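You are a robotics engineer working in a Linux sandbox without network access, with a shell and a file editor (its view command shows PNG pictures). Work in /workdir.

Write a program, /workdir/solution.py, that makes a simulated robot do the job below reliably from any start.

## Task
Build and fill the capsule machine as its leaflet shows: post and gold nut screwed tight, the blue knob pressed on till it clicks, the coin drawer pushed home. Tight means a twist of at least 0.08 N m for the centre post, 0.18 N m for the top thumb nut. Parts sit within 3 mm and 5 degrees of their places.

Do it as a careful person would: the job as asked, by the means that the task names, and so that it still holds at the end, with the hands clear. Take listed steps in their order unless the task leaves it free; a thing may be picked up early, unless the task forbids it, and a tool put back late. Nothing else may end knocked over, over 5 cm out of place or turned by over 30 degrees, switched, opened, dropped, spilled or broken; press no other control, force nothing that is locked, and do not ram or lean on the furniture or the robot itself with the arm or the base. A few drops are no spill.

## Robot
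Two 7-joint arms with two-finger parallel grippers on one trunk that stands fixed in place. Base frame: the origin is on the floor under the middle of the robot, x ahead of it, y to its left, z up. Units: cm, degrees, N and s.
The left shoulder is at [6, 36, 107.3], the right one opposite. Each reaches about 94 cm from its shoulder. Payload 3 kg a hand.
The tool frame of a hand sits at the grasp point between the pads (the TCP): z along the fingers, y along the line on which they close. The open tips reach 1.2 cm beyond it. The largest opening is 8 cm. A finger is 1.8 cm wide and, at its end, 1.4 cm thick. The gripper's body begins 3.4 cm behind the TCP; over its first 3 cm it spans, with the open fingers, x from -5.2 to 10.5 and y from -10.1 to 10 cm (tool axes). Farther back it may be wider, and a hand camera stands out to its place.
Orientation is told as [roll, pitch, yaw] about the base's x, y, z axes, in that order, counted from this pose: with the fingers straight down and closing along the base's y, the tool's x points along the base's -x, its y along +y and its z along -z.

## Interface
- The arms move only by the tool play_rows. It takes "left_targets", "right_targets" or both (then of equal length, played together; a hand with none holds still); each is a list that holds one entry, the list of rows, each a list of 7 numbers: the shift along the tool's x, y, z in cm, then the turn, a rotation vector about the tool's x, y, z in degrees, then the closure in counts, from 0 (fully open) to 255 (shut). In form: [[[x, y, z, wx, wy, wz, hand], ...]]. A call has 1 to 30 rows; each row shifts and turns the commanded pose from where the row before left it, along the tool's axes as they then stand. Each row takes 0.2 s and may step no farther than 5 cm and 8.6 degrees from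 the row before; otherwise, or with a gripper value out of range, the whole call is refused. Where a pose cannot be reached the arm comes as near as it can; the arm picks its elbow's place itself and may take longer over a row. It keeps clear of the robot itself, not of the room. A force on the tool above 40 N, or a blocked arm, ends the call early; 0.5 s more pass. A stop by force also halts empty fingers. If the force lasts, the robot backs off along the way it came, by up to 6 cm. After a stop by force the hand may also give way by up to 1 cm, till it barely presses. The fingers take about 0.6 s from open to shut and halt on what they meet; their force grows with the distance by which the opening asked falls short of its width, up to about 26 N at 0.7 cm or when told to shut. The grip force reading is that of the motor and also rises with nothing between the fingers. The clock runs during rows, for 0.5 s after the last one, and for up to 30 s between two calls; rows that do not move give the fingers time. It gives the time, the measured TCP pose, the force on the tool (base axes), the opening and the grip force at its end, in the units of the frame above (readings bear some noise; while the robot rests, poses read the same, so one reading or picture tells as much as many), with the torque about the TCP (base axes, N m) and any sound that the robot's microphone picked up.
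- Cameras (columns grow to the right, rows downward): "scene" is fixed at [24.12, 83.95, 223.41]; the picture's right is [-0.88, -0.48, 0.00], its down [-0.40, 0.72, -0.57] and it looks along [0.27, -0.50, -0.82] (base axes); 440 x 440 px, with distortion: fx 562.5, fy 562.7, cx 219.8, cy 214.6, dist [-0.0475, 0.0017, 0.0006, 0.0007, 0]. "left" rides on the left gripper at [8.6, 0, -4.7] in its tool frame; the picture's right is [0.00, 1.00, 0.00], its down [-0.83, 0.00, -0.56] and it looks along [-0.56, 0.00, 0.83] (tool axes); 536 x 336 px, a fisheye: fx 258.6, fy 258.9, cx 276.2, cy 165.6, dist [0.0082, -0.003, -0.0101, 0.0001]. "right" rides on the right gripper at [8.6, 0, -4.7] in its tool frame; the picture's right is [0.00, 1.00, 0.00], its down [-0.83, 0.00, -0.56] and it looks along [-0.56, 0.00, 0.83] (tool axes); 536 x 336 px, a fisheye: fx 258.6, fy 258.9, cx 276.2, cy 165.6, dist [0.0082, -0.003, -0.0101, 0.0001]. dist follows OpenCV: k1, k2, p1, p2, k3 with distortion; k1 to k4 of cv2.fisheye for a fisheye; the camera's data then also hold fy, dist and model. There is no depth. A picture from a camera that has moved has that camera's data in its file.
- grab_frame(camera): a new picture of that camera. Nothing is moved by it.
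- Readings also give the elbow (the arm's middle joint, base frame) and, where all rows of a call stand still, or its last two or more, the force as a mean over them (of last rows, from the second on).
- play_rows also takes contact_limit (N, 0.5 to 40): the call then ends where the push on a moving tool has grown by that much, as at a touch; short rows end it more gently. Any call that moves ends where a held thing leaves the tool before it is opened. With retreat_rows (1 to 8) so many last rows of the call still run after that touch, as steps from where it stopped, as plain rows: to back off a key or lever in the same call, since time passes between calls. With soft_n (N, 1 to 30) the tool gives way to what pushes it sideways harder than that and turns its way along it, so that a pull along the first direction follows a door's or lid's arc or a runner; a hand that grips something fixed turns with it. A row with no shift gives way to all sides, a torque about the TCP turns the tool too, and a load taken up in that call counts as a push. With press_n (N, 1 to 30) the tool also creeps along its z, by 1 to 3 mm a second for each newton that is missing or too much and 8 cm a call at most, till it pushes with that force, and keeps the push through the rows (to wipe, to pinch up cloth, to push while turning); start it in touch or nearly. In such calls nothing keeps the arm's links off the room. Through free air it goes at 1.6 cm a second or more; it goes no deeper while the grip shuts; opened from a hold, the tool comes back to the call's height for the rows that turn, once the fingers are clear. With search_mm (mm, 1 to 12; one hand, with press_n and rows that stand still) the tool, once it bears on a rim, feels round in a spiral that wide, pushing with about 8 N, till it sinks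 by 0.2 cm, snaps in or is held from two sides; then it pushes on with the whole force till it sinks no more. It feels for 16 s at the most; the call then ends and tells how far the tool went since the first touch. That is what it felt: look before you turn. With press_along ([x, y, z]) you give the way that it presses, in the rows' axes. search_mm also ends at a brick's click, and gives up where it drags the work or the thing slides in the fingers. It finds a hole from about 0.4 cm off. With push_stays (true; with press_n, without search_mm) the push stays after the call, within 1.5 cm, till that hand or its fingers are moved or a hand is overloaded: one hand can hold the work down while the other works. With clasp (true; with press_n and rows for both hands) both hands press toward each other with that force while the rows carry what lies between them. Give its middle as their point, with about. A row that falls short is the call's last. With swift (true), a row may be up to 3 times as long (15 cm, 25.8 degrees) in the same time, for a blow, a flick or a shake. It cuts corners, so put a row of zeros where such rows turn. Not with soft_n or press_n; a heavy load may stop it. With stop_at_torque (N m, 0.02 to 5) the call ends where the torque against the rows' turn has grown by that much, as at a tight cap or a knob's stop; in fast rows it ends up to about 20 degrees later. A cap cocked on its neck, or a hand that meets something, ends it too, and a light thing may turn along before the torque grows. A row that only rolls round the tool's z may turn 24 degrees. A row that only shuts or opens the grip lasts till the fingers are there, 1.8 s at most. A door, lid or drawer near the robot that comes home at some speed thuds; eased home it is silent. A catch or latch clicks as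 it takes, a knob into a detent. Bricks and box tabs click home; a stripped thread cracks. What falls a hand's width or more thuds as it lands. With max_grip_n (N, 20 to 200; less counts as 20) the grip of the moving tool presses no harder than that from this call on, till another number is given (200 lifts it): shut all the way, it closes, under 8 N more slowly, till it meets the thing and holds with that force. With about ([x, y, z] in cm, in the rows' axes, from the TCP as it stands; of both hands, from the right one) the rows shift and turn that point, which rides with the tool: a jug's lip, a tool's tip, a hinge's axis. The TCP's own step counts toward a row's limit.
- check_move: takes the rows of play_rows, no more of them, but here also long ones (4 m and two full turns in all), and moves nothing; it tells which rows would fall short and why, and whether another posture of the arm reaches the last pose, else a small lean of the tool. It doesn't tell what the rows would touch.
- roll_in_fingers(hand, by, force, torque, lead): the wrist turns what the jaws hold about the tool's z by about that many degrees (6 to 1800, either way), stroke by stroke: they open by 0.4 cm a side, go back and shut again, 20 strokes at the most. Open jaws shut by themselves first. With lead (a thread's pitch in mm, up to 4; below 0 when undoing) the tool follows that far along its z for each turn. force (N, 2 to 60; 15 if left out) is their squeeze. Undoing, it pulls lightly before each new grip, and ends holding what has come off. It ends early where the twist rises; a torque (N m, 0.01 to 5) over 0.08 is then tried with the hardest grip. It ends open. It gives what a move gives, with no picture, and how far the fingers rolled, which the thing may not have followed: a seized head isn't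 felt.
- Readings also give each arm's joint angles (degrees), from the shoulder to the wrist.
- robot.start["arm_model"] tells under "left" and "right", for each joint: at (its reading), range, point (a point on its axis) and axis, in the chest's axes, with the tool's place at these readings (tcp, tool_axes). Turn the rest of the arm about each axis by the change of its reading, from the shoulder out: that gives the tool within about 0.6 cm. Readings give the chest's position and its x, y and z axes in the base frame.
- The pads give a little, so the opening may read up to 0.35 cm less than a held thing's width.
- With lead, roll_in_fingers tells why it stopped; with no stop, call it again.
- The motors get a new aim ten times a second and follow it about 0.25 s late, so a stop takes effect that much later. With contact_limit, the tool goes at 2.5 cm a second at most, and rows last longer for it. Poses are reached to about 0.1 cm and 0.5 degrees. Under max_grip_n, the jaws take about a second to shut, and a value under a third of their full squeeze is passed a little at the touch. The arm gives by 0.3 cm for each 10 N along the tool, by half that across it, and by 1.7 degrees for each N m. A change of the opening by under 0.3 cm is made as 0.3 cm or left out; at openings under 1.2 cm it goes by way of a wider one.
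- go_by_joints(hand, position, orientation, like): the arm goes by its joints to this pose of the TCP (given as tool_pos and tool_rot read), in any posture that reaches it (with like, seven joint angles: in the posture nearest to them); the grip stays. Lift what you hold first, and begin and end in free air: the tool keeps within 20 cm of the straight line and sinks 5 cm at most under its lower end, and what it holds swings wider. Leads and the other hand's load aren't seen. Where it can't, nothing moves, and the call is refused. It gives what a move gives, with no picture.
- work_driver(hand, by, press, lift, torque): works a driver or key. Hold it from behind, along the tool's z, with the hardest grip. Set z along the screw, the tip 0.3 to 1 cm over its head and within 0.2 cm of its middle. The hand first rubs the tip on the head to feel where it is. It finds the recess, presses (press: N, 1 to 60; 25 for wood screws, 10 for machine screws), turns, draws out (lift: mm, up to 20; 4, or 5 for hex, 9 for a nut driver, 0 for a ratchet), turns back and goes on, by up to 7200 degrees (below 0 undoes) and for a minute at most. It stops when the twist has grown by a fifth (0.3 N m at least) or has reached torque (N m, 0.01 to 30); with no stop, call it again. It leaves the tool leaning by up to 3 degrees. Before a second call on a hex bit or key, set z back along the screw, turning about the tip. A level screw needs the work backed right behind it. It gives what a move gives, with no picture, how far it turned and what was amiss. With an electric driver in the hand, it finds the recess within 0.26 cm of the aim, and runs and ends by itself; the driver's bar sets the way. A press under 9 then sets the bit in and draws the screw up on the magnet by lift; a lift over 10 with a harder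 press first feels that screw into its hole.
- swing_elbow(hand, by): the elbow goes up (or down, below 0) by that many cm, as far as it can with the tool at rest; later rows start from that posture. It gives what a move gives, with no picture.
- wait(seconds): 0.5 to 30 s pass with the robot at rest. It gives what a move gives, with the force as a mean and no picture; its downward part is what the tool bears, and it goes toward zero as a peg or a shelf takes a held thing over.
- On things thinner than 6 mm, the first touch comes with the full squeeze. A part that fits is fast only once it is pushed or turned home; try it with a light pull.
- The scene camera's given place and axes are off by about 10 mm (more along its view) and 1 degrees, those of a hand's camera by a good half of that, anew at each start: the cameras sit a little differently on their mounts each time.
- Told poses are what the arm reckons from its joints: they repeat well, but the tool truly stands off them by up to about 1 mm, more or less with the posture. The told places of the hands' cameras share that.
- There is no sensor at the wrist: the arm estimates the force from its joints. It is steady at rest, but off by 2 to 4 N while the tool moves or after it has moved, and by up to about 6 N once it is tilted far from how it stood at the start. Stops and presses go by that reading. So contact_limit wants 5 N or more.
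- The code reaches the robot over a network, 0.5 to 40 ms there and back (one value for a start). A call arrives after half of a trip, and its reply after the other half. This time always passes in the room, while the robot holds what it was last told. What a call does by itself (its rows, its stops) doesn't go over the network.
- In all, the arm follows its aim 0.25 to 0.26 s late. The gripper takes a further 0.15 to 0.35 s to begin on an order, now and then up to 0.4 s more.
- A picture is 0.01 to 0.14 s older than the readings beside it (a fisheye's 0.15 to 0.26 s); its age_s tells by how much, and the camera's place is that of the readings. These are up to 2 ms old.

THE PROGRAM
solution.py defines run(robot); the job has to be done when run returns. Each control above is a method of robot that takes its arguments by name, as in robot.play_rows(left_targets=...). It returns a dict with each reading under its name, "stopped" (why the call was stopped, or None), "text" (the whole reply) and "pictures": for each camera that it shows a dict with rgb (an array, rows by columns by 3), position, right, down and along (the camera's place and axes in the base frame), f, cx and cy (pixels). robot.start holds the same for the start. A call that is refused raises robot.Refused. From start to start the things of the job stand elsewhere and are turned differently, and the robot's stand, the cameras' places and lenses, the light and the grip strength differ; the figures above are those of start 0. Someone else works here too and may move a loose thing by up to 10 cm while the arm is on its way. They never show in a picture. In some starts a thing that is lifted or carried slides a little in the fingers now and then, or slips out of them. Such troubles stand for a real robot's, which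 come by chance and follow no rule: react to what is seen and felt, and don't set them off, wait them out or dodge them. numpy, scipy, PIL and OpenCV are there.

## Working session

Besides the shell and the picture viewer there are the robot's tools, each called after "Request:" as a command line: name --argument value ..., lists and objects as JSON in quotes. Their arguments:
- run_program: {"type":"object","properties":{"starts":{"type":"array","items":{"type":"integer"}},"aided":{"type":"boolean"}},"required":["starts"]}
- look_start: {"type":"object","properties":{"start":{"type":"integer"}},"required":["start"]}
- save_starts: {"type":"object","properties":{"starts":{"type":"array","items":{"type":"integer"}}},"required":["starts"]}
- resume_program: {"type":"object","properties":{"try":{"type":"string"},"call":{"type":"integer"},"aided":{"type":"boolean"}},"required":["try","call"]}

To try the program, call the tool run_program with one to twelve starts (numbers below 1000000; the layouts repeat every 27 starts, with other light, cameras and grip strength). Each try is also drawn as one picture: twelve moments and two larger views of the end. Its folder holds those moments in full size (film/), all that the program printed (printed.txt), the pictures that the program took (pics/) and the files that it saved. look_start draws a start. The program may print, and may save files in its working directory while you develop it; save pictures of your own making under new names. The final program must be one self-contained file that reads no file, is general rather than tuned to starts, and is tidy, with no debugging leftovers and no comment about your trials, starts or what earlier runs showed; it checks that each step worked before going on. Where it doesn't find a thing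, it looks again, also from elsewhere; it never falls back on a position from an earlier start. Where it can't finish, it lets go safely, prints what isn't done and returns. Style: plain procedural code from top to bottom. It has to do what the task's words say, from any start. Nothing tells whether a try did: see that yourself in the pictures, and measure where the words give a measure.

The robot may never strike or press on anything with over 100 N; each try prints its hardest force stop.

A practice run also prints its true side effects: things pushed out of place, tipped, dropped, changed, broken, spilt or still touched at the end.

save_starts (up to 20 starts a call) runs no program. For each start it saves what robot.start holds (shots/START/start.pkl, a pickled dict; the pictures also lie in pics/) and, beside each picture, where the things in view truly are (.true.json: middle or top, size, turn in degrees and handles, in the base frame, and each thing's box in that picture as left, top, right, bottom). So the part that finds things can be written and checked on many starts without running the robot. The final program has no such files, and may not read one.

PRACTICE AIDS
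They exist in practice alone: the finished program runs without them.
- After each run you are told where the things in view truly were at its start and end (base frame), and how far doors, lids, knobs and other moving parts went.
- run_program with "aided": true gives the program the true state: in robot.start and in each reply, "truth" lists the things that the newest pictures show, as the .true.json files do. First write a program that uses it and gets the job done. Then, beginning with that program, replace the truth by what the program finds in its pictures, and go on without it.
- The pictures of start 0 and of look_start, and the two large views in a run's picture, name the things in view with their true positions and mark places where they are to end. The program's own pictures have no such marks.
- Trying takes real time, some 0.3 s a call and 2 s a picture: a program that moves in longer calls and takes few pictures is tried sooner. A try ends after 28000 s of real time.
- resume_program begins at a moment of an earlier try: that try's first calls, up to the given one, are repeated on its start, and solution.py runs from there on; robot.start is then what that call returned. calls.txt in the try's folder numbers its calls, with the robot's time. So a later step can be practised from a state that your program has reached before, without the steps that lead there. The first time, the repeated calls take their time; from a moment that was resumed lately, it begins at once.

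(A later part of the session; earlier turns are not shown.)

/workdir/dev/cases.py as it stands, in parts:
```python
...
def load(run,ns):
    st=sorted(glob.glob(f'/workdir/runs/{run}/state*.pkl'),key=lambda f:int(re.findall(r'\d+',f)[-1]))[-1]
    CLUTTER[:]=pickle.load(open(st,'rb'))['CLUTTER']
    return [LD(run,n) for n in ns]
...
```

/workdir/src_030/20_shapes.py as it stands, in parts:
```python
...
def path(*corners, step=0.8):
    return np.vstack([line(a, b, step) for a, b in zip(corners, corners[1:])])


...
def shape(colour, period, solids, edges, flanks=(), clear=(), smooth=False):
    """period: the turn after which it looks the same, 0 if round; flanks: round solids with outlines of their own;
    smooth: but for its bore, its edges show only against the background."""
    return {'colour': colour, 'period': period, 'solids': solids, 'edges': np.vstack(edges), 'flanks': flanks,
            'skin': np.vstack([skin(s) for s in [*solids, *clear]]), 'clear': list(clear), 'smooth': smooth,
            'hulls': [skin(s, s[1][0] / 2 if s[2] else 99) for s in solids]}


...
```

```bash
cd /workdir; cat > dev/seq.py <<'E'
import sys,json,glob,os,numpy as np
run,a,b=sys.argv[1],int(sys.argv[2]),int(sys.argv[3])
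T={int(l.split()[0]):float(l.split()[1]) for l in open(f'runs/{run}/calls.txt')}
A=np.array([[0.0,1.0,0.0],[-0.8290,0.0,-0.5592],[-0.5592,0.0,0.8290]]).T
out=[];last=None;n=0
for f in sorted(glob.glob(f'runs/{run}/pics/*.json')):
    nm=os.path.basename(f)[:-5]; k=int(nm.split('_')[0])
    if not a<=k<=b or 'scene' in nm: continue
    j=json.load(open(f)); C=np.array([j['right'],j['down'],j['along']]).T
    R=C@A.T; p=np.array(j['position'])-R@[8.6,0,-4.7]
    if last is not None and np.linalg.norm(p-last)<0.8: n+=1; continue
    if n: out[-1]+=f'x{n+1}'
    n=0;last=p
    out.append(f"{k}{nm.split('_')[1][0]}@{T.get(k,0):.0f}({p[0]:.0f},{p[1]:.0f},{p[2]:.0f})t{np.degrees(np.arccos(min(1,-R[2,2]))):.0f}")
print(' '.join(out))
E
for s in 24 26 61 66 67 69; do echo == $s; python3 dev/seq.py 030_start$s 48 999; done
```

```text
== 24
51l@98(80,14,96)t35 54l@100(78,30,96)t35 58l@104(64,22,96)t35 66r@114(68,11,84)t1 72r@128(68,10,77)t0 77r@136(77,-7,88)t0 81r@140(77,-7,83)t1 86r@146(77,-7,88)t1 92r@150(58,-25,83)t1 98r@157(58,-25,76)t0 103r@170(75,-9,87)t0x2 115r@183(75,-9,83)t0 119r@186(75,-9,88)t0 125r@200(60,-18,83)t1 131r@208(60,-18,76)t0 135r@215(75,-4,87)t1x2 145r@225(75,-5,83)t0 151r@232(74,-5,88)t0x2 164r@245(60,-13,83)t10 170r@256(61,-13,76)t10 174r@261(80,-9,87)t10x2 185r@271(80,-9,83)t9 189r@274(80,-9,88)t10 195r@287(69,-22,83)t10 200r@293(69,-22,77)t10 205r@300(79,-4,87)t10x2 214r@314(80,-4,83)t10 218r@320(79,-4,88)t10 225l@528(82,33,90)t20 230l@540(82,33,82)t20 235l@545(77,-7,93)t20 240l@549(77,-7,91)t20 244l@551(77,-7,96)t20 251r@556(77,-7,94)t0 268r@571(77,-7,90)t45 274r@575(77,-7,86)t45x11 328l@663(83,28,87)t40 333l@667(83,28,80)t40 337l@677(79,-2,99)t40 342l@687(79,-2,86)t40 346l@692(79,-2,91)t40 354r@702(81,-22,85)t1 359r@711(81,-22,78)t0 363r@719(77,-7,97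)t1 369r@728(77,-7,90)t0 373r@904(77,-7,95)t0 381l@920(88,9,83)t45 386l@925(88,9,76)t45 390l@934(77,-7,94)t45 395l@939(77,-7,93)t45 400l@947(77,-7,98)t45 407r@957(77,-7,96)t1x2 425l@977(74,35,83)t20 430l@982(74,35,76)t20 434l@989(68,-10,83)t20 441l@0(68,-10,80)t20 453l@0(65,22,83)t10 459l@0(65,22,76)t10 463l@0(58,-10,83)t10 469l@0(58,-10,76)t11 475l@0(60,-10,76)t10 481l@0(64,-10,81)t10
== 26
51l@99(80,14,96)t35 54l@101(78,30,96)t35 58l@107(64,22,96)t35 66r@118(64,11,84)t0 72r@133(64,11,77)t0 77r@141(76,-7,87)t1 83r@151(76,-7,83)t1 87r@153(76,-7,88)t1 94r@160(60,-10,84)t0 99r@173(60,-10,77)t1 104r@179(74,-9,87)t1x2 109r@186(74,-9,83)t1 114r@189(74,-10,88)t0 120r@197(63,-24,84)t0 126r@212(63,-24,77)t1 130r@217(79,-10,87)t0x2 142r@232(79,-10,83)t1 147r@236(79,-10,88)t1 153r@246(69,-18,84)t10 158r@251(69,-18,76)t10 163r@258(74,-5,87)t11x2 169r@264(74,-5,83)t10 173r@268(74,-5,88)t10 179r@282(69,-25,83)t10 184r@288(69,-25,76)t10 189r@295(79,-5,86)t10x2 197r@308(79,-5,83)t10 202r@314(79,-5,88)t10 209l@490(82,33,90)t20 214l@498(82,33,83)t20 218l@502(76,-7,93)t20 223l@506(76,-7,91)t20 227l@508(76,-7,96)t20 234r@514(76,-7,94)t0 248r@526(76,-7,90)t45 253r@530(76,-7,86)t45x42 444l@730(80,28,88)t40 449l@742(80,28,81)t40 453l@748(76,-2,99)t40 460l@758(77,-2,87)t40 464l@762(77,-2,92)t40 471r@771(80,-22,85)t0 476r@777(80,-22,78)t0 480r@918(76,-8,96)t1 485r@969(76,-8,90)t0 489r@974(76,-8,95)t0 496l@981(81,7,83)t20 501l@992(81,7,76)t20 505l@996(76,-8,94)t20 509l@1001(76,-8,93)t20 513l@1007(76,-8,98)t20 519r@1013(76,-8,96)t1x2 536l@1036(69,32,83)t20 541l@0(69,32,76)t20 545l@0(67,-10,83)t20 549l@0(67,-10,80)t20 560l@0(64,24,83)t10 565l@0(64,24,76)t10 569l@0(57,-9,83)t10 574l@0(57,-9,76)t10 578l@0(59,-10,76)t10 584l@0(63,-10,81)t10
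== 61
48l@73(70,-6,93)t35 52l@97(80,14,96)t35 55l@99(78,30,96)t35 59l@104(64,22,96)t34 67r@115(66,12,83)t0 73r@119(66,12,77)t1 78r@134(77,-6,87)t0 85r@144(77,-6,83)t1 89r@147(77,-6,88)t1 95r@153(59,-7,84)t1 101r@158(59,-7,76)t0 106r@170(74,-8,87)t1x2 118r@185(74,-8,83)t1 122r@189(74,-8,88)t1 128r@199(60,-28,84)t1 134r@208(60,-28,77)t1 138r@214(74,-4,87)t1x2 145r@219(74,-4,83)t1 149r@221(74,-4,88)t1 155r@228(69,-17,84)t10 161r@237(69,-17,76)t10 165r@242(79,-8,87)t10x2 180r@257(79,-8,83)t10 184r@260(79,-8,88)t10 190r@275(70,-27,83)t10 196r@282(70,-27,77)t10 201r@287(79,-3,87)t10x2 210r@302(79,-3,83)t10 214r@307(79,-3,88)t10 221l@500(90,30,89)t30 226l@507(90,30,82)t30 231l@512(76,-6,93)t30 235l@515(77,-6,91)t30 239l@518(77,-6,96)t30 246r@522(77,-6,94)t1 260r@535(76,-6,90)t45 265r@539(77,-6,86)t45x48 478r@705(77,-7,86)t45x40 661l@906(78,28,88)t40 667l@922(78,28,80)t40 671l@926(76,-2,99)t40 676l@933(76,-2,87)t40 681l@937(76,-2,91)t40 688r@945(80,-24,85)t1 694r@954(80,-24,78)t0 698r@1126(77,-7,97)t0 704r@1142(77,-7,90)t0 708r@1147(77,-7,95)t1 714l@1156(85,7,83)t20 719l@1159(85,7,76)t20 724l@1167(77,-7,94)t20 728l@1173(77,-7,93)t20 732l@1179(77,-7,98)t20 738r@1186(77,-7,96)t0x2 754l@1203(70,38,83)t20 760l@1211(70,37,76)t20 764l@0(67,-9,83)t20 771l@0(67,-9,80)t20 783l@0(64,26,83)t11 788l@0(64,26,75)t10 792l@0(58,-8,83)t10 798l@0(58,-8,76)t10 804l@0(60,-8,76)t10 811l@0(64,-9,81)t10
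== 66
51l@96(80,14,96)t35 54l@99(78,30,96)t35 58l@103(64,22,96)t35 66r@118(81,-5,89)t10 72r@125(81,-5,82)t10 80r@134(74,-3,87)t10 86r@151(74,-3,89)t1 92r@158(74,-3,82)t1 100r@168(72,-3,87)t1 107l@191(68,13,84)t1 113l@201(68,13,77)t1 118l@207(72,-4,88)t0 122l@209(72,-4,83)t1 127l@215(72,-4,88)t1 134r@220(62,-14,83)t10 140r@236(62,-14,76)t10 144r@241(70,-6,87)t10x2 155r@251(70,-6,83)t10 159r@256(70,-6,88)t10 165r@261(63,-20,83)t1 170r@275(63,-20,76)t1 175r@281(74,-1,87)t1x2 188r@294(74,-0,83)t0 193r@316(74,-1,88)t0 199r@323(69,-17,84)t0 204r@331(69,-17,76)t0 208r@339(75,-5,87)t0x2 219r@351(75,-5,83)t0 226r@358(75,-6,87)t0x2 239r@380(70,-23,84)t0 244r@386(70,-23,76)t0 249r@391(70,-1,87)t0x2 258r@404(70,-1,83)t0 262r@409(70,-1,88)t1 269l@660(81,32,90)t0 274l@668(81,32,83)t0 279l@672(72,-3,93)t1 285l@676(72,-3,91)t1 289l@678(72,-3,96)t1 295r@683(72,-3,94)t0 312r@697(72,-3,90)t45 317r@701(72,-3,86)t45x24 427l@840(82,24,87)t40 432l@853(82,24,81)t40 441l@864(84,12,96)t35 444l@867(84,24,96)t35 447l@870(77,18,96)t35 451r@876(74,-27,96)t35 455r@885(72,-6,96)t35 458r@893(62,-4,96)t35 464l@899(62,8,96)t35 467l@913(73,20,96)t35 470l@915(84,25,96)t35 473l@919(72,36,96)t35 479l@925(76,25,88)t40 484l@944(76,24,81)t40 492l@963(74,-2,96)t35 495l@966(74,10,96)t35 498l@983(67,4,96)t35 503r@992(74,-27,96)t35 506r@1008(72,-6,96)t35 510r@1016(62,-4,96)t35 516l@1023(62,8,96)t35 519l@1027(73,20,96)t35 522l@1029(84,25,96)t35 525l@1037(72,36,96)t35 529r@1041(80,-20,96)t35 532r@1044(64,-20,96)t35 537l@1061(80,14,96)t35 540l@1063(78,30,96)t35 543l@1068(64,22,96)t35 549r@1074(72,-10,93)t45 552r@1081(71,-10,99)t45 560l@1088(69,19,88)t40 565l@1101(68,19,81)t40 569l@1107(71,2,99)t40 577l@1114(71,2,86)t40 581l@1122(71,2,91)t40 588r@1132(80,-23,85)t1 593r@1143(80,-23,77)t1 603r@1157(80,-26,96)t35 606r@1159(80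,-14,96)t35 609r@1168(73,-20,96)t35 614r@1178(80,-23,85)t1 619r@1184(80,-23,77)t0 630r@1199(80,-26,96)t35 633r@1202(80,-14,96)t35 636r@1210(73,-20,96)t35 641r@1216(80,-23,85)t0 646r@1395(80,-23,78)t1 650r@1407(72,-4,97)t1 654r@1412(72,-4,90)t1 658r@1418(72,-4,95)t0 666l@1431(89,7,83)t45 671l@1437(89,7,76)t45 675l@1442(72,-4,94)t45 680l@1450(72,-4,93)t44 685l@1455(72,-4,98)t45 691r@1468(72,-4,96)t0x2 707l@1490(69,35,83)t20 712l@1496(69,35,76)t20 716l@1501(63,-8,83)t20 720l@1504(63,-8,80)t20 731l@1521(64,26,83)t10 736l@0(64,26,76)t11 747l@0(68,-0,96)t35 750l@0(68,12,96)t35 753l@0(61,6,96)t35 759l@0(59,11,83)t10 764l@0(60,11,76)t10 768l@0(53,-9,83)t11 772l@0(53,-9,76)t10 778l@0(55,-9,76)t10 784l@0(59,-8,81)t10
== 67
50l@91(80,14,96)t35 53l@97(78,30,96)t35 57l@103(64,22,96)t35 65r@111(81,-5,89)t20 71r@127(81,-5,82)t20 79r@140(77,-6,87)t20 87l@149(65,14,84)t20 92l@166(65,14,77)t19 97l@173(77,-6,88)t19 103l@182(77,-6,83)t19 107l@186(77,-6,88)t19 115r@193(61,-22,83)t0 121r@207(61,-22,76)t1 125r@212(75,-8,87)t0x2 132r@220(75,-8,83)t1 136r@224(75,-8,88)t1 142r@235(65,-17,83)t20 148r@245(65,-17,77)t20 152r@250(79,-8,87)t20x2 160r@257(79,-8,83)t20 164r@260(79,-8,88)t20 170r@268(69,-22,83)t0 175r@276(69,-22,76)t0 179r@281(75,-3,87)t0x2 194r@296(75,-3,83)t1 199r@301(75,-3,88)t0 204r@309(71,-18,83)t10 210r@321(71,-18,76)t11 214r@327(80,-4,87)t10x2 226r@342(80,-4,83)t10 230r@348(80,-4,88)t11 237l@524(91,28,90)t30 242l@534(91,28,83)t30 246l@538(77,-6,93)t30 251l@542(77,-6,91)t30 255l@544(77,-6,96)t29 261r@549(77,-6,94)t1 276r@563(77,-6,90)t45 281r@566(77,-6,86)t45x42 471l@769(78,30,88)t40 476l@773(78,30,80)t40 481l@786(78,-1,99)t40 489l@795(78,-1,86)t40 493l@803(78,-1,91)t40 500r@815(85,-22,85)t20 506r@826(85,-22,78)t20 510r@830(78,-6,96)t20 515r@835(78,-6,90)t21 519r@843(78,-7,95)t21 525l@920(81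,9,83)t20 534l@1043(81,9,88)t21 539l@1049(72,10,83)t20 544l@1056(72,10,76)t20 549l@1061(78,-6,94)t20 555l@1070(78,-6,93)t20 559l@1074(78,-6,98)t20 566r@1084(78,-6,96)t0x2 583l@1102(63,34,83)t20 588l@1109(64,34,76)t20 592l@0(68,-8,83)t21 598l@0(68,-8,80)t21 610l@0(63,26,82)t10 615l@0(63,26,75)t10 619l@0(59,-7,83)t10 624l@0(58,-7,76)t10 631l@0(61,-7,76)t10 636l@0(64,-7,81)t10
== 69
51l@94(80,14,96)t34 54l@97(78,30,96)t35 58l@100(64,22,96)t35 65l@114(66,12,84)t10 71l@136(66,12,77)t10 76l@144(74,-7,88)t9 79l@150(74,-7,85)t9 85l@157(74,-7,88)t10 94r@165(62,-26,83)t0 100r@170(62,-26,76)t1 104r@187(77,-9,87)t1x2 116r@200(77,-9,83)t1 121r@203(77,-9,88)t1 127r@210(62,-18,83)t1 133r@223(62,-18,76)t1 137r@229(72,-9,87)t0x2 148r@242(72,-9,83)t1 152r@252(72,-9,88)t1 158r@263(69,-18,83)t10 163r@269(69,-18,76)t10 168r@276(72,-4,87)t10x2 176r@281(72,-5,83)t10 182r@294(72,-5,88)t11 187r@301(70,-29,83)t1 193r@308(70,-29,76)t0 197r@313(77,-5,87)t0x2 208r@334(77,-5,83)t0 215r@342(77,-5,88)t1x3 237l@599(90,27,90)t30 242l@610(90,28,83)t30 246l@613(74,-7,93)t30 250l@616(74,-7,91)t30 255l@619(74,-7,96)t30 261r@623(74,-7,94)t1 278r@638(74,-7,90)t45 283r@642(74,-7,86)t45x24 393l@781(77,29,88)t40 398l@795(77,29,81)t40 402l@799(73,-2,100)t40 406l@803(73,-2,87)t40 411l@809(73,-2,92)t40 418r@823(79,-23,85)t0 423r@832(80,-23,77)t1 427r@837(74,-8,96)t1 432r@976(74,-8,90)t1 436r@1017(74,-8,95)t1 443l@1034(82,9,83)t10 449l@1044(82,9,76)t10 453l@1047(74,-8,94)t10 460l@1055(74,-8,93)t10 465l@1061(74,-8,98)t10 472r@1071(74,-8,96)t0x2 489l@1092(60,32,83)t20 494l@1096(60,32,76)t20 498l@0(64,-10,83)t21 506l@0(65,-10,80)t20 517l@0(61,25,83)t10 522l@0(61,25,76)t11 526l@0(55,-9,83)t10 530l@0(55,-9,76)t10 536l@0(57,-9,76)t11 542l@0(61,-9,81)t11
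```

```bash
cd /workdir; python3 - <<'E'
import glob,cv2,numpy as np,os
ks=[432,441,479,484,492,560,593,603,614,619,630,641,736,747,759,784]
ims=[]
for k in ks:
    f=glob.glob(f'runs/030_start66/pics/{k:03d}_*.png')[0]
    im=cv2.resize(cv2.imread(f),(375,235)); cv2.putText(im,os.path.basename(f)[:-4],(5,18),0,0.6,(0,255,255),2); ims.append(im)
cv2.imwrite('pics/m.png',np.vstack([np.hstack(ims[i:i+4]) for i in range(0,16,4)]))
E
```

```text
(no output)
```

View /workdir/pics/m.png

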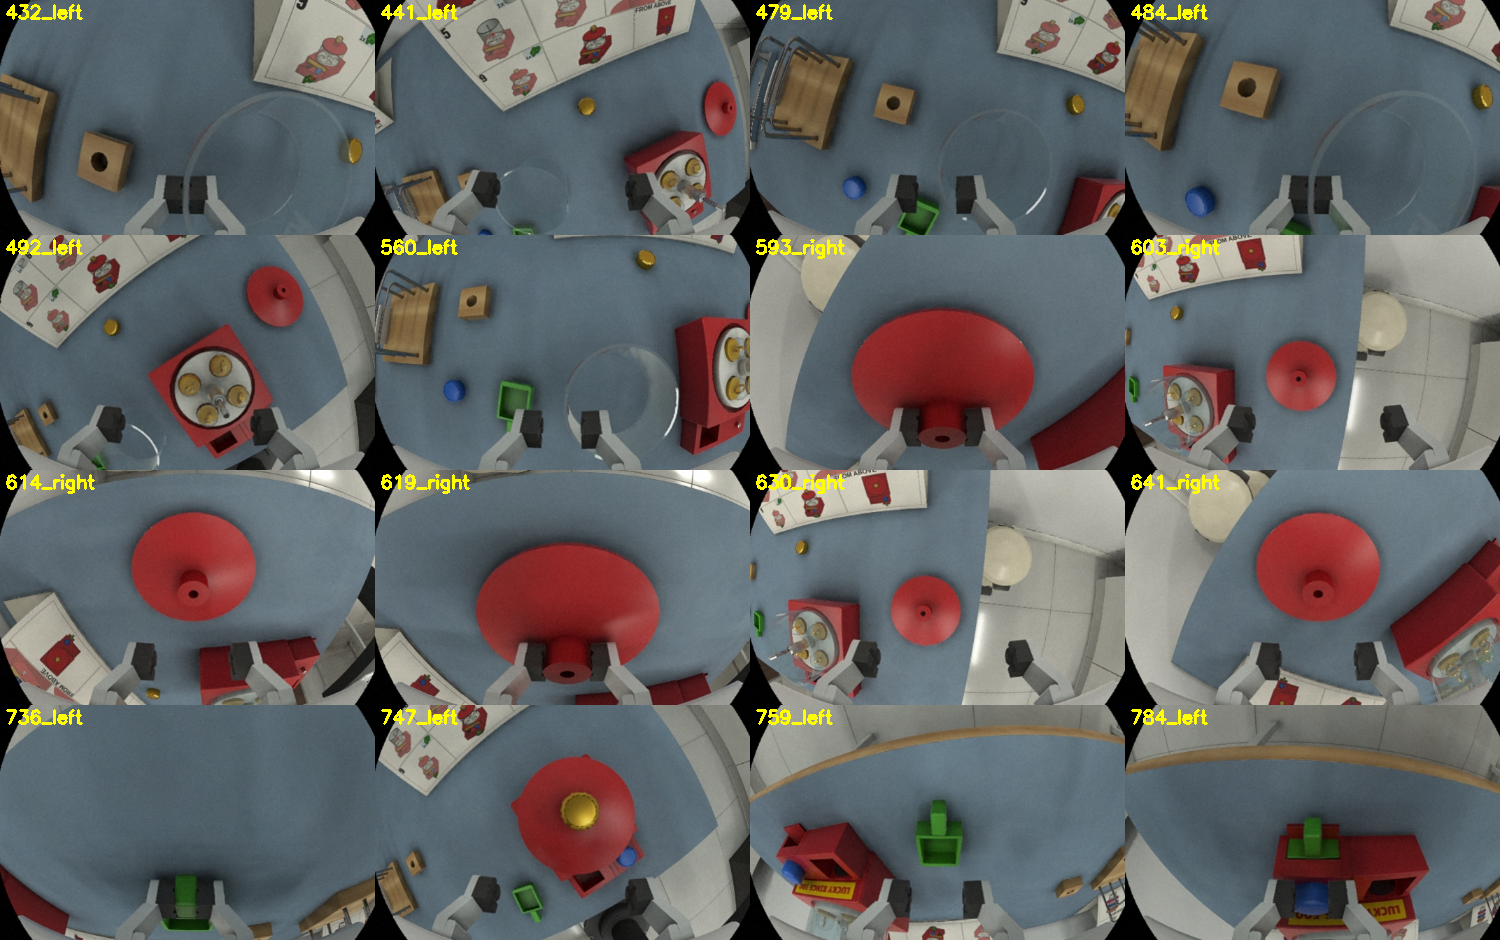

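```bash
cd /workdir; for s in 25 63 64 65 68 71; do echo == $s; python3 dev/seq.py 030_start$s 60 999 | sed 's/@[0-9]*//g; s/t[0-9]\b//g'; done; python3 - <<'E'
import glob,cv2,numpy as np,os
ims=[]
for s in [24,25,26,61,63,64,65,66,67,68,69,71]:
    im=cv2.imread(f'runs/030_start{s}/film.png'); h,w=im.shape[:2]
    f=sorted(glob.glob(f'runs/030_start{s}/film/*.png'))[-1]
    im=cv2.resize(cv2.imread(f),(380,380)); cv2.putText(im,str(s),(5,22),0,0.8,(0,255,255),2); ims.append(im)
cv2.imwrite('pics/m.png',np.vstack([np.hstack(ims[i:i+4]) for i in range(0,12,4)]))
E
```

```text
== 25
65l(67,13,84)t20 72l(67,13,77)t19 77l(76,-5,88)t20 82l(76,-5,83)t19 86l(76,-5,88)t19 94r(59,-12,83) 104r(59,-12,89) 110r(60,-20,83) 116r(60,-20,76) 120r(74,-8,87)t1x2 132r(74,-8,83) 137r(74,-8,88) 143r(64,-15,84) 148r(64,-15,76) 153r(74,-3,87)t1x2 160r(74,-3,83) 164r(74,-3,88) 170r(68,-25,84)t10 175r(68,-25,76)t10 180r(79,-7,87)t10x2 186r(79,-7,83)t10 190r(79,-7,88)t10 196r(70,-18,84)t10 201r(70,-18,76)t10 206r(78,-3,87)t10x2 216r(78,-2,83)t10 220r(78,-3,88)t10 227l(85,36,90)t20 232l(84,36,83)t20 237l(76,-5,93)t20 244l(76,-5,91)t20 248l(76,-5,96)t20 255r(76,-5,94) 269r(76,-5,90)t45 275r(76,-5,86)t45x10 326l(82,30,88)t40 331l(82,30,81)t40 335l(75,0,99)t40 342l(75,0,86)t40 346l(75,0,91)t40 353r(82,-22,85) 358r(82,-22,78) 362r(76,-5,97) 369r(76,-5,90) 373r(76,-5,95) 380l(77,13,83)t20 385l(77,13,76)t20 389l(76,-5,94)t20 396l(76,-5,93)t20 400l(76,-5,98)t20 407r(76,-5,96)t0x2 424l(77,36,83)t20 429l(77,36,76)t20 433l(67,-9,83)t20 440l(67,-9,80)t20 451l(63,27,83)t10 457l(63,27,76)t10 461l(57,-10,83)t10 464l(57,-10,77)t10 468l(59,-10,76)t10 474l(63,-9,81)t10
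== 63
65l(70,11,84)t10 71l(70,11,77)t10 76l(75,-5,88)t10 79l(75,-5,85)t10 85l(75,-5,88)t10 94r(62,-16,83) 99r(62,-16,76) 104r(72,-7,87)t1x2 115r(72,-7,83) 119r(72,-7,88) 125r(69,-25,83) 132r(69,-25,77) 136r(77,-7,87)t1x2 145r(77,-7,83) 149r(77,-7,88) 155r(70,-18,84)t10 161r(70,-18,76)t10 165r(77,-3,87)t10x2 177r(77,-3,83)t10 181r(77,-3,88)t10 187r(75,-19,83) 192r(75,-19,76) 196r(73,-2,87)t0x2 206r(73,-2,83) 211r(73,-2,88) 219l(90,36,90)t20 225l(91,36,83)t20 229l(75,-5,93)t20 233l(75,-5,91)t20 237l(75,-5,96)t20 244r(75,-5,94) 261r(75,-5,90)t45 266r(75,-5,86)t45x6 296l(83,30,87)t40 301l(83,30,80)t40 306l(74,0,99)t40 311l(74,0,86)t40 315l(74,0,91)t40 321r(89,-20,85)t30 328r(89,-20,78)t30 332r(75,-5,97)t30 335r(75,-5,90)t30 339r(75,-5,95)t30 346l(81,8,82)t10 351l(81,8,75)t10 355l(75,-5,94)t10 360l(75,-5,93)t10 365l(75,-5,97)t10 371r(75,-5,96)t1x2 390l(71,34,83)t20 395l(71,34,76)t20 399l(65,-7,83)t20 406l(65,-7,80)t20 417l(62,25,83)t10 424l(63,25,75)t10 428l(56,-6,83)t10 432l(56,-6,76)t10 437l(58,-6,76)t10 442l(61,-7,81)t10
== 64
66r(81,-6,89)t10 72r(81,-6,82)t10 80r(78,-7,87)t10 86r(68,9,84)t10 92r(68,9,77)t10 97r(78,-7,88)t10 100r(78,-7,83)t10 105r(78,-7,88)t10 111r(60,-14,83) 117r(60,-14,76) 121r(76,-10,87)t0x2 132r(76,-10,83) 137r(76,-10,88) 143r(61,-20,83) 149r(61,-20,76) 153r(75,-5,87)t1x2 160r(75,-5,83) 164r(75,-5,88) 170r(63,-8,84)t10 175r(63,-8,76)t10 180r(81,-9,87)t10x2 187r(81,-9,83)t10 191r(81,-9,88)t10 197r(70,-19,84)t10 203r(70,-19,77)t10 208r(80,-5,87)t11x2 219r(80,-5,83)t11 224r(80,-5,88)t10 230l(84,34,90)t45 236l(84,34,82)t45 240l(78,-7,93)t45 248l(78,-7,91)t45 252l(78,-8,96)t45 259r(78,-7,94) 273r(78,-7,90)t45 278r(78,-7,86)t45x11 332l(79,29,87)t40 337l(79,29,81)t40 341l(77,-2,100)t40 347l(77,-2,87)t40 351l(77,-2,92)t40 357r(81,-24,85) 362r(81,-24,78) 367r(78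,-8,97) 371r(78,-7,90) 375r(78,-7,95) 383l(84,12,83)t30 389l(84,12,76)t30 393l(78,-8,95)t30 397l(78,-8,93)t30 401l(78,-8,98)t30 407r(78,-7,96)t1x2 424l(70,26,83)t20 429l(70,26,76)t20 433l(69,-12,83)t20 440l(69,-12,80)t21 451l(58,21,83)t10 457l(58,21,76)t10 461l(60,-13,83)t11 468l(60,-13,76)t11 472l(62,-13,76)t11 477l(66,-12,81)t11
== 65
65l(67,12,84)t20 71l(67,12,77)t19 76l(78,-5,88)t19 80l(78,-5,85)t19 87l(78,-5,88)t19 95r(60,-10,84) 101r(60,-10,76) 106r(76,-8,87)t1x2 120r(76,-8,83) 124r(76,-8,88) 130r(61,-24,83) 139r(61,-24,88) 145r(62,-17,84) 150r(62,-17,76) 155r(75,-3,87)t1x2 169r(75,-3,83) 173r(75,-3,88) 179r(69,-19,83)t10 185r(69,-19,76)t10 189r(80,-8,87)t10x2 195r(80,-8,83)t10 200r(80,-8,88)t10 205r(69,-28,83)t10 211r(69,-27,76)t10 215r(80,-3,87)t10x2 227r(80,-3,83)t10 231r(80,-3,88)t10 238l(85,36,90)t20 243l(85,36,83)t20 247l(78,-5,93)t20 253l(78,-5,91)t20 257l(78,-5,96)t20 264r(78,-5,94) 278r(78,-5,90)t45 283r(78,-5,86)t45x11 337l(81,29,88)t39 342l(81,29,81)t40 346l(79,0,100)t40 352l(79,0,87)t40 356l(79,0,91)t40 363r(84,-24,85)t10 368r(84,-24,78)t10 373r(78,-5,96)t10 378r(78,-6,90)t10 382r(78,-6,95)t10 389l(82,13,83)t20 396l(82,13,76)t20 400l(78,-5,94)t20 405l(78,-5,93)t20 409l(78,-5,98)t20 415r(78,-6,96)t0x2 432l(63,30,83)t20 437l(63,30,76)t20 441l(69,-9,83)t20 448l(69,-9,80)t20 460l(68,26,82)t10 467l(69,25,76)t10 471l(59,-9,83)t10 478l(59,-9,76)t10 482l(61,-9,76)t10 487l(65,-9,81)t10
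== 68
65l(65,11,84)t10 72l(65,11,77)t10 77l(74,-6,88)t10 85l(74,-6,83)t10 89l(74,-6,88)t10 98r(62,-28,84) 104r(62,-28,76) 109r(72,-7,87)t1x2 115r(72,-8,83) 120r(72,-8,88) 126r(62,-17,84) 132r(62,-17,77) 136r(76,-8,87)t0x2 145r(76,-8,83) 149r(76,-8,88) 155r(68,-17,84)t11 162r(68,-18,76)t10 166r(77,-3,87)t10x2 178r(77,-3,83)t11 182r(77,-3,88)t10 188r(68,-26,83) 193r(69,-27,77) 197r(72,-3,87)t1x2 205r(72,-3,83) 209r(72,-3,88) 216l(88,35,90)t40 221l(88,35,82)t40 226l(74,-6,93)t40 232l(74,-6,91)t40 236l(74,-6,96)t40 243r(74,-5,94) 259r(74,-5,90)t45 264r(74,-6,86)t45x11 318l(78,28,88)t40 323l(78,28,81)t39 327l(72,-1,99)t40 335l(72,-1,87)t40 340l(72,-1,91)t40 346r(80,-24,85) 351r(80,-24,78) 355r(74,-6,96) 361r(74,-6,90) 365r(74,-6,95) 371l(82,13,83)t10 376l(82,12,76)t10 380l(74,-6,94)t10 385l(74,-6,93)t11 390l(74,-6,98)t11 397r(74,-6,96)t0x2 414l(77,36,83)t20 421l(77,36,88)t20 427l(69,37,83)t20 432l(69,37,76)t20 436l(64,-8,83)t20 440l(64,-8,80)t20 452l(62,22,82)t10 457l(62,22,76)t11 467l(68,11,96)t35 470l(68,23,96)t35 473l(61,17,96)t35 480l(61,20,83)t10 485l(61,20,76)t10 489l(55,-6,83)t10 493l(55,-6,76)t10 500l(57,-7,76)t10 506l(61,-7,81)t10
== 71
66r(81,-7,89)t10 73r(81,-7,82)t10 81r(78,-6,87)t10 89l(65,13,84)t20 94l(65,13,77)t20 105l(68,4,96)t35 108l(68,16,96)t35 112l(61,10,96)t35 118l(66,13,84)t20 123l(66,13,77)t20 128l(78,-6,88)t19 132l(78,-6,83)t20 137l(78,-6,88)t20 145r(59,-27,83) 151r(59,-27,76) 155r(75,-8,87)t1x2 165r(75,-8,83) 169r(75,-8,88) 175r(60,-15,84) 180r(61,-15,77) 185r(75,-4,87)t0x2 194r(75,-4,83) 198r(75,-4,88) 204r(71,-19,84)t10 209r(71,-19,77)t10 214r(80,-8,87)t10x2 219r(80,-8,83)t10 223r(80,-8,88)t10 229r(72,-24,84)t10 234r(72,-24,77)t10 238r(80,-3,87)t10x2 245r(80,-3,83)t11 249r(80,-3,88)t11 256l(92,23,90)t40 261l(92,23,82)t40 265l(78,-6,93)t40 273l(78,-6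,91)t40 277l(78,-6,96)t40 283r(78,-6,94) 298r(78,-6,90)t45 303r(78,-6,86)t45x6 333l(78,29,87)t40 338l(78,29,81)t40 343l(79,-0,99)t40 349l(79,-0,87)t40 353l(79,-0,92)t40 361r(83,-23,85)t10 366r(83,-23,78)t10 370r(78,-6,97)t10 376r(78,-6,90)t10 380r(78,-6,95)t10 387l(76,7,83)t20 392l(76,7,76)t20 396l(78,-6,94)t20 403l(78,-6,93)t20 407l(78,-6,98)t20 413r(78,-6,96)t0x2 430l(73,34,83)t20 435l(73,34,76)t20 439l(68,-9,83)t20 446l(68,-9,80)t20 458l(64,23,82)t10 464l(64,23,76)t10 468l(58,-9,83)t10 473l(59,-9,76)t10 477l(60,-9,76)t10 483l(64,-9,81)t10
```

View /workdir/pics/m.png

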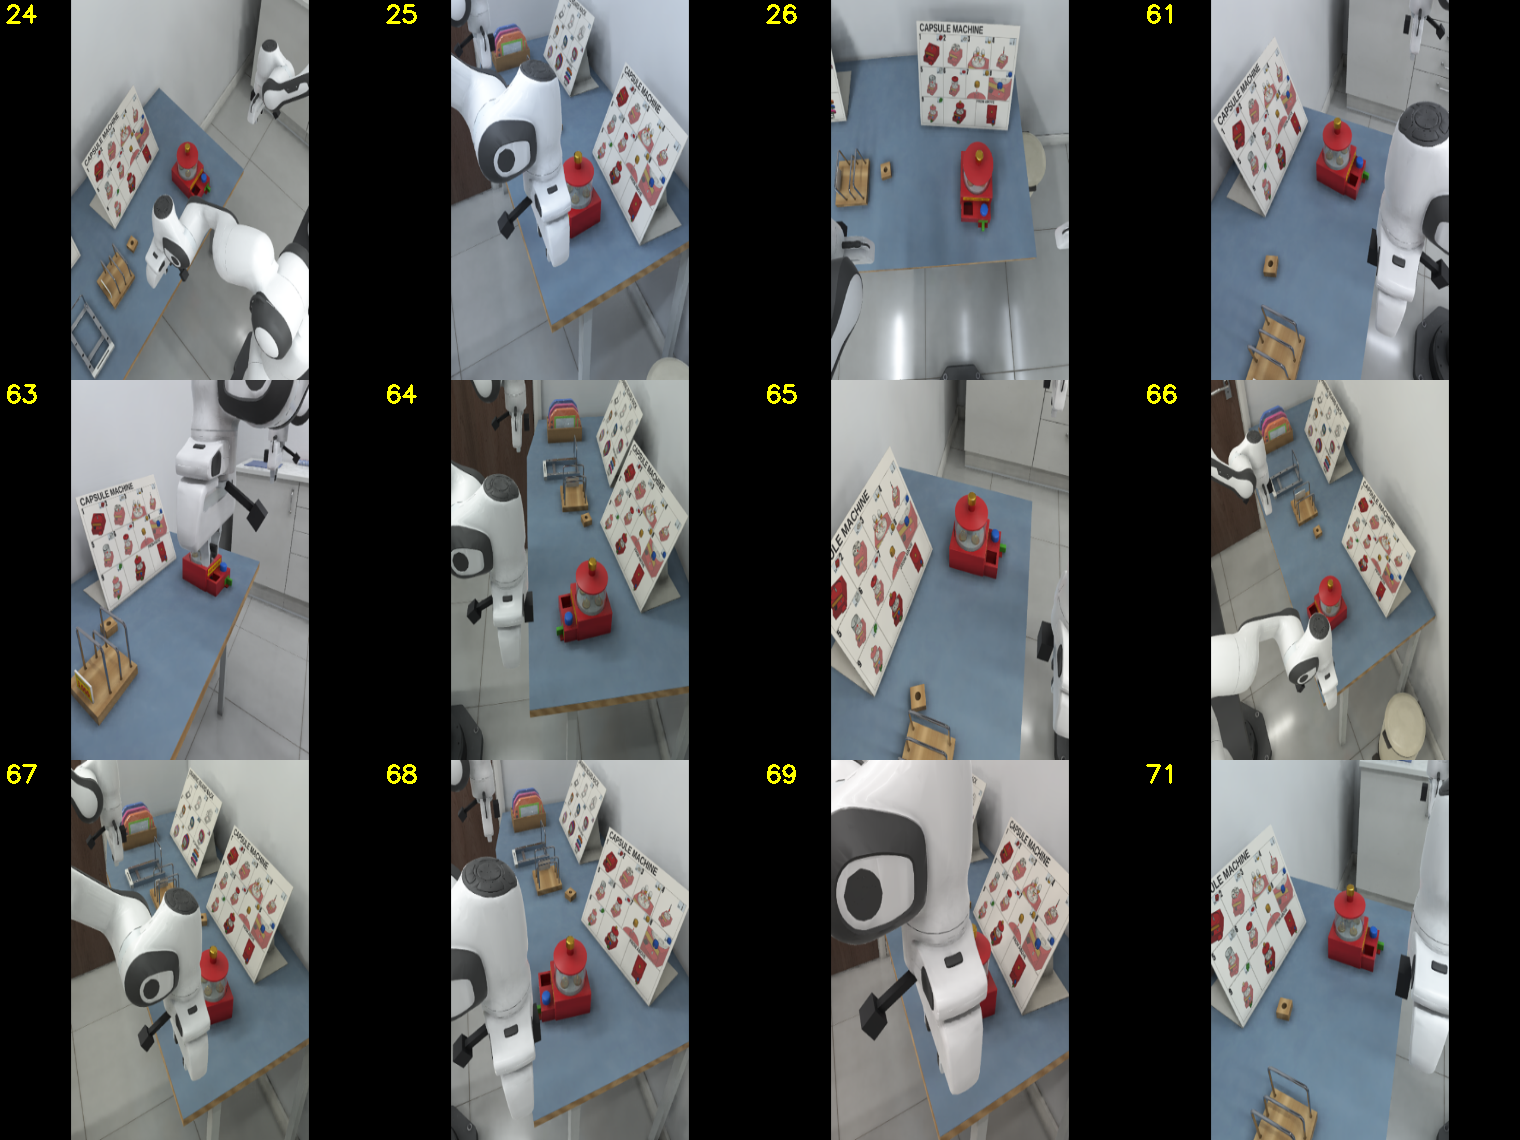

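```bash
cd /workdir; cp solution.py dev/final_030.py; cmp solution.py runs/030_start24/solution.py && echo same
python3 - <<'E'
for s in (26,61,67):
    L=[l.split() for l in open(f'runs/030_start{s}/calls.txt')]
    k=[l[3] for l in L]
    pat=['wait']*3+['play_rows']+['wait']*3
    idx=[i+7 for i in range(len(k)-7) if k[i:i+7]==pat]
    print(s,idx,[L[i-1][1] for i in idx][-2:],k[idx[-1]:idx[-1]+4])
E
cat > solution.py <<'E'
import numpy as np
from scipy.spatial.transform import Rotation
def run(robot):
    def yaws():
        r=robot.grab_frame(camera='right')
        t=r.get('truth') or []
        if isinstance(t,dict): t=t.get('things',t)
        return [(x.get('name'),x.get('turn', x.get('turned', x.get('yaw')))) if isinstance(x,dict) and ('post' in str(x.get('name')) or 'base' in str(x.get('name'))) else None for x in t], t
    def mom():
        return np.mean([robot.wait(seconds=0.5)['right_moment'][2] for _ in range(3)])
    r=robot.wait(seconds=0.5)
    R=Rotation.from_euler('xyz',r['right_tool_rot'],degrees=True).as_matrix()@np.diag([-1.,1,-1])
    m0=mom()
    y,t=yaws(); print([x for x in t if 'post' in str(x)[:60]][:1])
    robot.play_rows(right_targets=[[[0]*6+[255]]])
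    print('shut',round(mom()-m0,3),[v for v in yaws()[0] if v])
    for i in range(4):
        robot.play_rows(right_targets=[[[0,0,0,*map(float,-2*R[2]),255]]*2])
        print(4*(i+1),round(mom()-m0,3),[v for v in yaws()[0] if v])
    a=mom()
    robot.play_rows(right_targets=[[[0]*6+[172]]])
    print('drop on opening',round(a-mom(),3))
E
```

```text
same
26 [240, 266, 292, 318, 344, 370, 396] ['625.0', '645.9'] ['play_rows', 'play_rows', 'check_move', 'play_rows']
61 [253, 279, 305, 331, 357, 383, 409, 435, 461, 487, 513, 539, 565, 591, 611] ['798.3', '815.1'] ['play_rows', 'play_rows', 'check_move', 'play_rows']
67 [268, 294, 320, 346, 372, 398, 424] ['664.7', '686.2'] ['play_rows', 'play_rows', 'check_move', 'play_rows']
```

Request:
resume_program --try "030_start61" --call 611 --aided true

```text
start 61: the program ran to its end; ended at 846 s after 37 calls; force stops 0; side effects: none; picture: runs/031_start61/film.png
truly, at the start (base frame, cm): capsule machine base middle [73.5, -6.2, 78.8], turned -87.0 degrees; capsule wheel middle [66.2, 12.0, 75.2], turned -52.0 degrees; ring capsule middle [69.2, -16.9, 75.7], turned 122.0 degrees; ring capsule middle [70.0, -26.7, 75.7], turned 160.0 degrees; ring capsule middle [59.4, -7.2, 75.7], turned 99.0 degrees; ring capsule middle [59.6, -27.5, 75.7], turned 175.0 degrees; hopper tube middle [80.0, 22.5, 77.6], turned -90.0 degrees; hopper lid middle [80.0, -23.6, 75.9], turned -84.0 degrees; coin drawer middle [66.5, 25.2, 74.9], turned -113.0 degrees; centre post middle [90.2, 29.7, 78.9], turned -75.0 degrees; top thumb nut middle [84.5, 6.5, 74.9], turned -88.0 degrees; turn knob middle [69.7, 37.4, 74.9], turned -111.0 degrees
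truly, at the end (base frame, cm): capsule machine base middle [73.8, -6.9, 78.8], turned -98.0 degrees; capsule wheel middle [76.9, -7.4, 81.2], turned -98.0 degrees; ring capsule middle [79.0, -10.0, 82.1], turned 10.0 degrees; ring capsule middle [79.6, -5.4, 82.1], turned -163.0 degrees; ring capsule middle [74.3, -9.4, 82.1], turned 136.0 degrees; ring capsule middle [74.9, -4.7, 82.1], turned -72.0 degrees; hopper tube middle [80.0, 22.5, 77.6], turned -90.0 degrees; hopper lid middle [80.0, -23.6, 75.9], turned -84.0 degrees; coin drawer middle [66.5, 25.2, 74.9], turned -113.0 degrees; centre post middle [77.0, -7.4, 87.0], turned -113.0 degrees; top thumb nut middle [84.5, 6.5, 74.9], turned -88.0 degrees; turn knob middle [69.7, 37.4, 74.9], turned -111.0 degrees; capsule machine leaflet middle [108.1, -4.0, 87.3], turned -92.0 degrees; tall wire hoop middle [79.0, 42.6, 80.3], turned 0.0 degrees; low wire hoop middle [79.0, 46.1, 78.5], turned 0.0 degrees; tall wire hoop middle [79.0, 50.2, 80.3], turned 0.0 degrees
[{'name': 'centre post', 'centre': [77.0, -7.3, 87.0], 'size': [1.6, 1.6, 8.9], 'yaw': -113.0, 'tilt': 0, 'foot_top_z': [82.6, 91.4]}]
shut 0.037 [('capsule machine base', -98.0), ('centre post', -113.0)]
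4 0.053 [('capsule machine base', -98.0), ('centre post', -113.0)]
8 0.173 [('capsule machine base', -98.0), ('centre post', -113.0)]
12 -0.033 [('capsule machine base', -98.0), ('centre post', -113.0)]
16 -0.02 [('capsule machine base', -98.0), ('centre post', -113.0)]
drop on opening 0.07
```

```bash
cd /workdir; cp solution.py dev/probe61.py; cp dev/final_030.py solution.py; ls dev; cat dev/hooks.py; ls runs | sed 's/_start.*//' | uniq -c | tr '\n' ' '
```

```text
ba.py
base.py
base1.pkl
base2.pkl
cal.pkl
cases.py
drop1.py
drop2.py
e1.py
ed.py
emb.py
exp_lib.py
final_030.py
fixstate.py
g1.py
g2.py
g3.py
geo.py
hooks.py
hv.py
l.sh
lg.sh
lib.py
mk.sh
mont.py
mounts.pkl
prim.py
probe61.py
r1.py
res.py
s.sh
seq.py
st_027_start18_138.pkl
t1.py
t2.py
t3.py
t4.py
t5.py
t6.py
t7.py
truth.py
undef.py


# ================================================================ DEV HOOKS
import pickle, copy, time, traceback
np.set_printoptions(precision=2, suppress=True, linewidth=200)
_LOG = open('log.txt', 'w'); _N = [0]; _CALLS = [0]; _TRUTH = {}; _DEPTH = [0]
_KIND = {'capsule machine base': 'base', 'capsule wheel': 'wheel', 'ring capsule': 'capsule', 'hopper tube': 'tube', 'hopper lid': 'lid', 'coin drawer': 'drawer', 'centre post': 'post', 'top thumb nut': 'nut', 'turn knob': 'knob', 'post holder': 'holder'}
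_MID = {'base': (-3.15, 0, 4.78), 'wheel': (0, 0, 1.25), 'capsule': (0, 0, 1.73), 'tube': (0, 0, 3.6), 'lid': (0, 0, 1.95), 'drawer': (0, 0, 0.92), 'post': (0, 0, 4.45), 'nut': (0, 0, 0.9), 'knob': (0, 0, 0.9), 'holder': (0, 0, 1)}
def _log(*a):
    print('%6.1f #%d' % (NOW.get('t', 0), _CALLS[0]), *a, file=_LOG, flush=True)
def _err(t):
    c = [u for u in _TRUTH.get('l') or [] if _KIND.get(u['name']) == t['kind']]
    if not c: return ''
    mid = t['p'] + t['R'] @ _MID[t['kind']]
    u = min(c, key=lambda u: np.linalg.norm(mid - u['centre'])); per = SHAPES[t['kind']]['period']
    return 'err %s%s%s' % (mid - u['centre'], ' dyaw %.0f' % wrap(heading(t['R'][:, 0]) - u['yaw'] - 90, per) if per else '', ' tilt %.0f/%s' % (lean(t), u['tilt']) if u['tilt'] or lean(t) > 0.7 else '')
def _state():
    return copy.deepcopy(dict(MOUNT=MOUNT, LEVEL=LEVEL, BALANCE=BALANCE, CLOSURE=CLOSURE, HELD=HELD, THINGS=THINGS, LOST=LOST))
class _Robot:
    def __init__(s, r): s.r = r; s.start = r.start; s.Refused = r.Refused
    def __getattr__(s, name):
        def f(**k):
            _CALLS[0] += 1
            try: r = getattr(s.r, name)(**k)
            except s.Refused as e: _log('!! refused', name, str(e)[:200]); raise
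            if name == 'grab_frame':
                _TRUTH['l'] = r.get('truth'); h = k['camera']; pic = dict(r['pictures'][h]); _N[0] += 1
                pic['rgb'] = cv2.imencode('.png', pic['rgb'])[1]
                pickle.dump((h, pic, {a: b for a, b in NOW.items() if a != 'pictures'}, r.get('truth'), _state()), open('v%03d.pkl' % _N[0], 'wb'))
                _log('   look', _N[0], h, pose(h)[0], *(['held', _err(placed(HELD[h], *pose(h)))] if h in HELD else []))
            elif name == 'check_move':
                if 'every row is in reach' not in r['text']: _log('   check', r['text'][:200].replace('\n', ' | '))
            elif name != 'wait':
                h = k.get('hand') or ('left' if 'left_targets' in k else 'right')
                extra = [l[:110] for l in r['text'].split('\n') if not l.startswith(('t:', 'left_', 'right_', 'chest', 'stops so')) and 'joints allow' not in l]
                opts = {a: b for a, b in k.items() if 'targets' not in a and a not in ('hand', 'press_along')}
                if extra or opts or _TRUTH.get('verbose'): _log('   ', name[:4], h, opts, r[h + '_tool_pos'], 'F', r[h + '_ft_force'], 'M', r[h + '_moment'], 'w', r[h + '_width'], *extra)
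            return r
        return f
def _wrap(name, show=None, before=None):
    g = globals().get(name)
    if not g: return
    def f(*a, **k):
        if before: before(*a, **k)
        t0 = time.process_time()
        try:
            r = g(*a, **k)
        except (Setback, Unfinished) as e:
            if not getattr(e, 'told', 0): _log('!!', type(e).__name__, 'in', name, e); e.told = 1
            raise
        if show: show(r, *a, cpu=time.process_time() - t0)
        return r
    globals()[name] = f
def _step(name):
    def b(*a, **k):
        _log('==', name, *[x for x in a[1:] if isinstance(x, (str, int, float))])
        pickle.dump({**_state(), 'CLUTTER': CLUTTER, 'FREE_TOP': FREE_TOP}, open('state%d.pkl' % _CALLS[0], 'wb'))
    _wrap(name, before=b)
for _n in 'survey seat_part seat_capsule spin_post tighten_post screw_nut press_knob push_drawer look_around recover withdraw stand_aside'.split(): _step(_n)
_wrap('calibrate', lambda r, b, v, *a, cpu: _log('  calib', v[0]['hand'], '%.2f' % r['support'], _err(r), MOUNT[v[0]['hand']]))
_wrap('take_stock', lambda r, v, cpu: _log('  stock cpu %.1f' % cpu, 'LOST', [t['kind'] for t in LOST], [(t['kind'], t['p'][:2].round(1).tolist()) for t in THINGS]))
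_wrap('refit', lambda r, v, t, cpu: _log('     refit', t['kind'], 'sup %.2f seen %d match %.2f' % (r['support'], r['seen'], r['match']), 'moved', r['p'] - t['p'], _err(r)) if t is _TRUTH.get('target') or r['match'] < 0.5 or t['kind'] == 'tube' else 0)
_wrap('locate', lambda r, *a, cpu: r or _log('  !locate False'), lambda robot, v, t: _TRUTH.update(target=t))
def _plan(r, robot, t, g, *by, cpu):
    if not r: return _log('  !plan none', t['kind'], t['p'])
    p, R = holding(r[1], t)
    _log('  plan', t['kind'], *by, t['p'], r[0], 'yaw %.0f tilt %.0f room %.1f cpu %.1f' % (wrap(heading(R[:, 1]) - 90), np.degrees(np.arcsin(-R[2, 0])), r[1]['room'], cpu))
_wrap('plan_grip', _plan)
_wrap('take', lambda r, robot, t, h, *a, cpu: r and _log('  held w %.2f' % NOW[h + '_width'], 'seems', HELD[h]['seems off'], 'sup %.2f/%d' % _TRUTH['fit'], _err(placed(HELD[h], *pose(h)))))
_wrap('check_hold', lambda r, v, cpu: r or _log('  !slid', _err(placed(HELD[v['hand']], *pose(v['hand'])))))
_wrap('bring_over_seat', lambda r, robot, h, cpu: _log('  over seat', r['p'], 'yaw %.0f' % wrap(heading(pose(h)[1][:, 1]) - 90)))
_wrap('lower', lambda r, robot, h, s, *a, cpu: _log('  lowered; short', short_of(h, s)))
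def _left(r, robot, h, seat, cpu):
    b = [u for u in _TRUTH.get('l') or [] if 'base' in u['name']]
    _log('  seated', seat['kind'], _err(on_machine(seat)), '| base', _err(first('base')))
_wrap('leave_seated', _left)
_wrap('twist_on_hand', lambda r, robot, h, cpu: _log('    twist %.3f' % r, 'yaw %.1f' % wrap(heading(pose(h)[1][:, 1]) - 90), 'w', NOW[h + '_width'], 'F', NOW[h + '_ft_force']))
_wrap('tighten_post', lambda r, robot, cpu: _log('  tight; base', _err(first('base'))))
_wrap('screw_nut', lambda r, robot, cpu: _log('  nut at', seated('nut')['p'], _err(on_machine(seated('nut')))))
_wrap('sits', lambda r, v, s, cpu: r or _log('  !sits not', _err(on_machine(s))))
_wrap('fit', lambda r, *a, cpu: _TRUTH.update(fit=(r['support'], r['seen'])))
_wrap('wheel_askew', lambda r, v, cpu: _log('  askew %.1f sup %.2f' % (r, _TRUTH['fit'][0])))
_wrap('check_machine', lambda r, *a, cpu: _log('  machine' if r else '  !machine', 'sup %.2f/%d' % _TRUTH['fit']))
for _n in 'touch_down travel settle play grip_on_axle spin_down fetch reach_down shut_on attempt'.split(): _wrap(_n)
_run = run
STEPS[:] = [(n, globals()[f.__name__], *a) for n, f, *a in STEPS]
def run(robot):
    try:
        if 'RESUME' in globals():
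            NOW.update(robot.start); st = pickle.load(open(RESUME, 'rb'))
            for k, v in st.items():
                if isinstance(v, dict): globals()[k].update(v)
                else: globals()[k][:] = v
            resumed(_Robot(robot))
        else:
            _run(_Robot(robot))
        _log('END')
    except Exception:
        _log('CRASH', traceback.format_exc()[-900:])
import random
_RND = random.Random()
def _drop(robot, hand):
    _log('  ~~ DROP', HELD[hand]['kind'], placed(HELD[hand], *pose(hand))['p'], 'lean %.0f' % lean(placed(HELD[hand], *pose(hand))))
    c = int(255 * (1 - (HELD[hand]['width'] + 1.0) / 8))
    call(robot, 'play_rows', **{hand + '_targets': [[[0, 0, 0, 0, 0, 0, c]] * 6]})
    call(robot, 'play_rows', **{hand + '_targets': [[[0, 0, 0, 0, 0, 0, 255]]]})
    NOW[hand + '_width'] = 0.0
def _true(kind):
    return [(u['centre'], u['yaw'], u['tilt']) for u in _TRUTH.get('l') or [] if _KIND.get(u['name']) == kind]
_wrap('seek', lambda r, t, v, o, cpu: t['fell'] and _log('  seek', t['kind'], len(v), 'cpu %.1f' % cpu, [(f['p'], round(lean(f)), round(f.get('match', 0), 2), round(f['support'], 2), _err(f)) for f in r] or _true(t['kind'])))
      1 002       1 003       1 004       1 005       1 006       1 007       1 008       1 009       1 010       1 011       1 012       1 013       1 014      12 015       2 016       1 017       1 018       1 019       1 020       1 021      12 022      12 023       6 024       1 025      10 026      10 027       1 028      12 029      12 030       1 031 
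```

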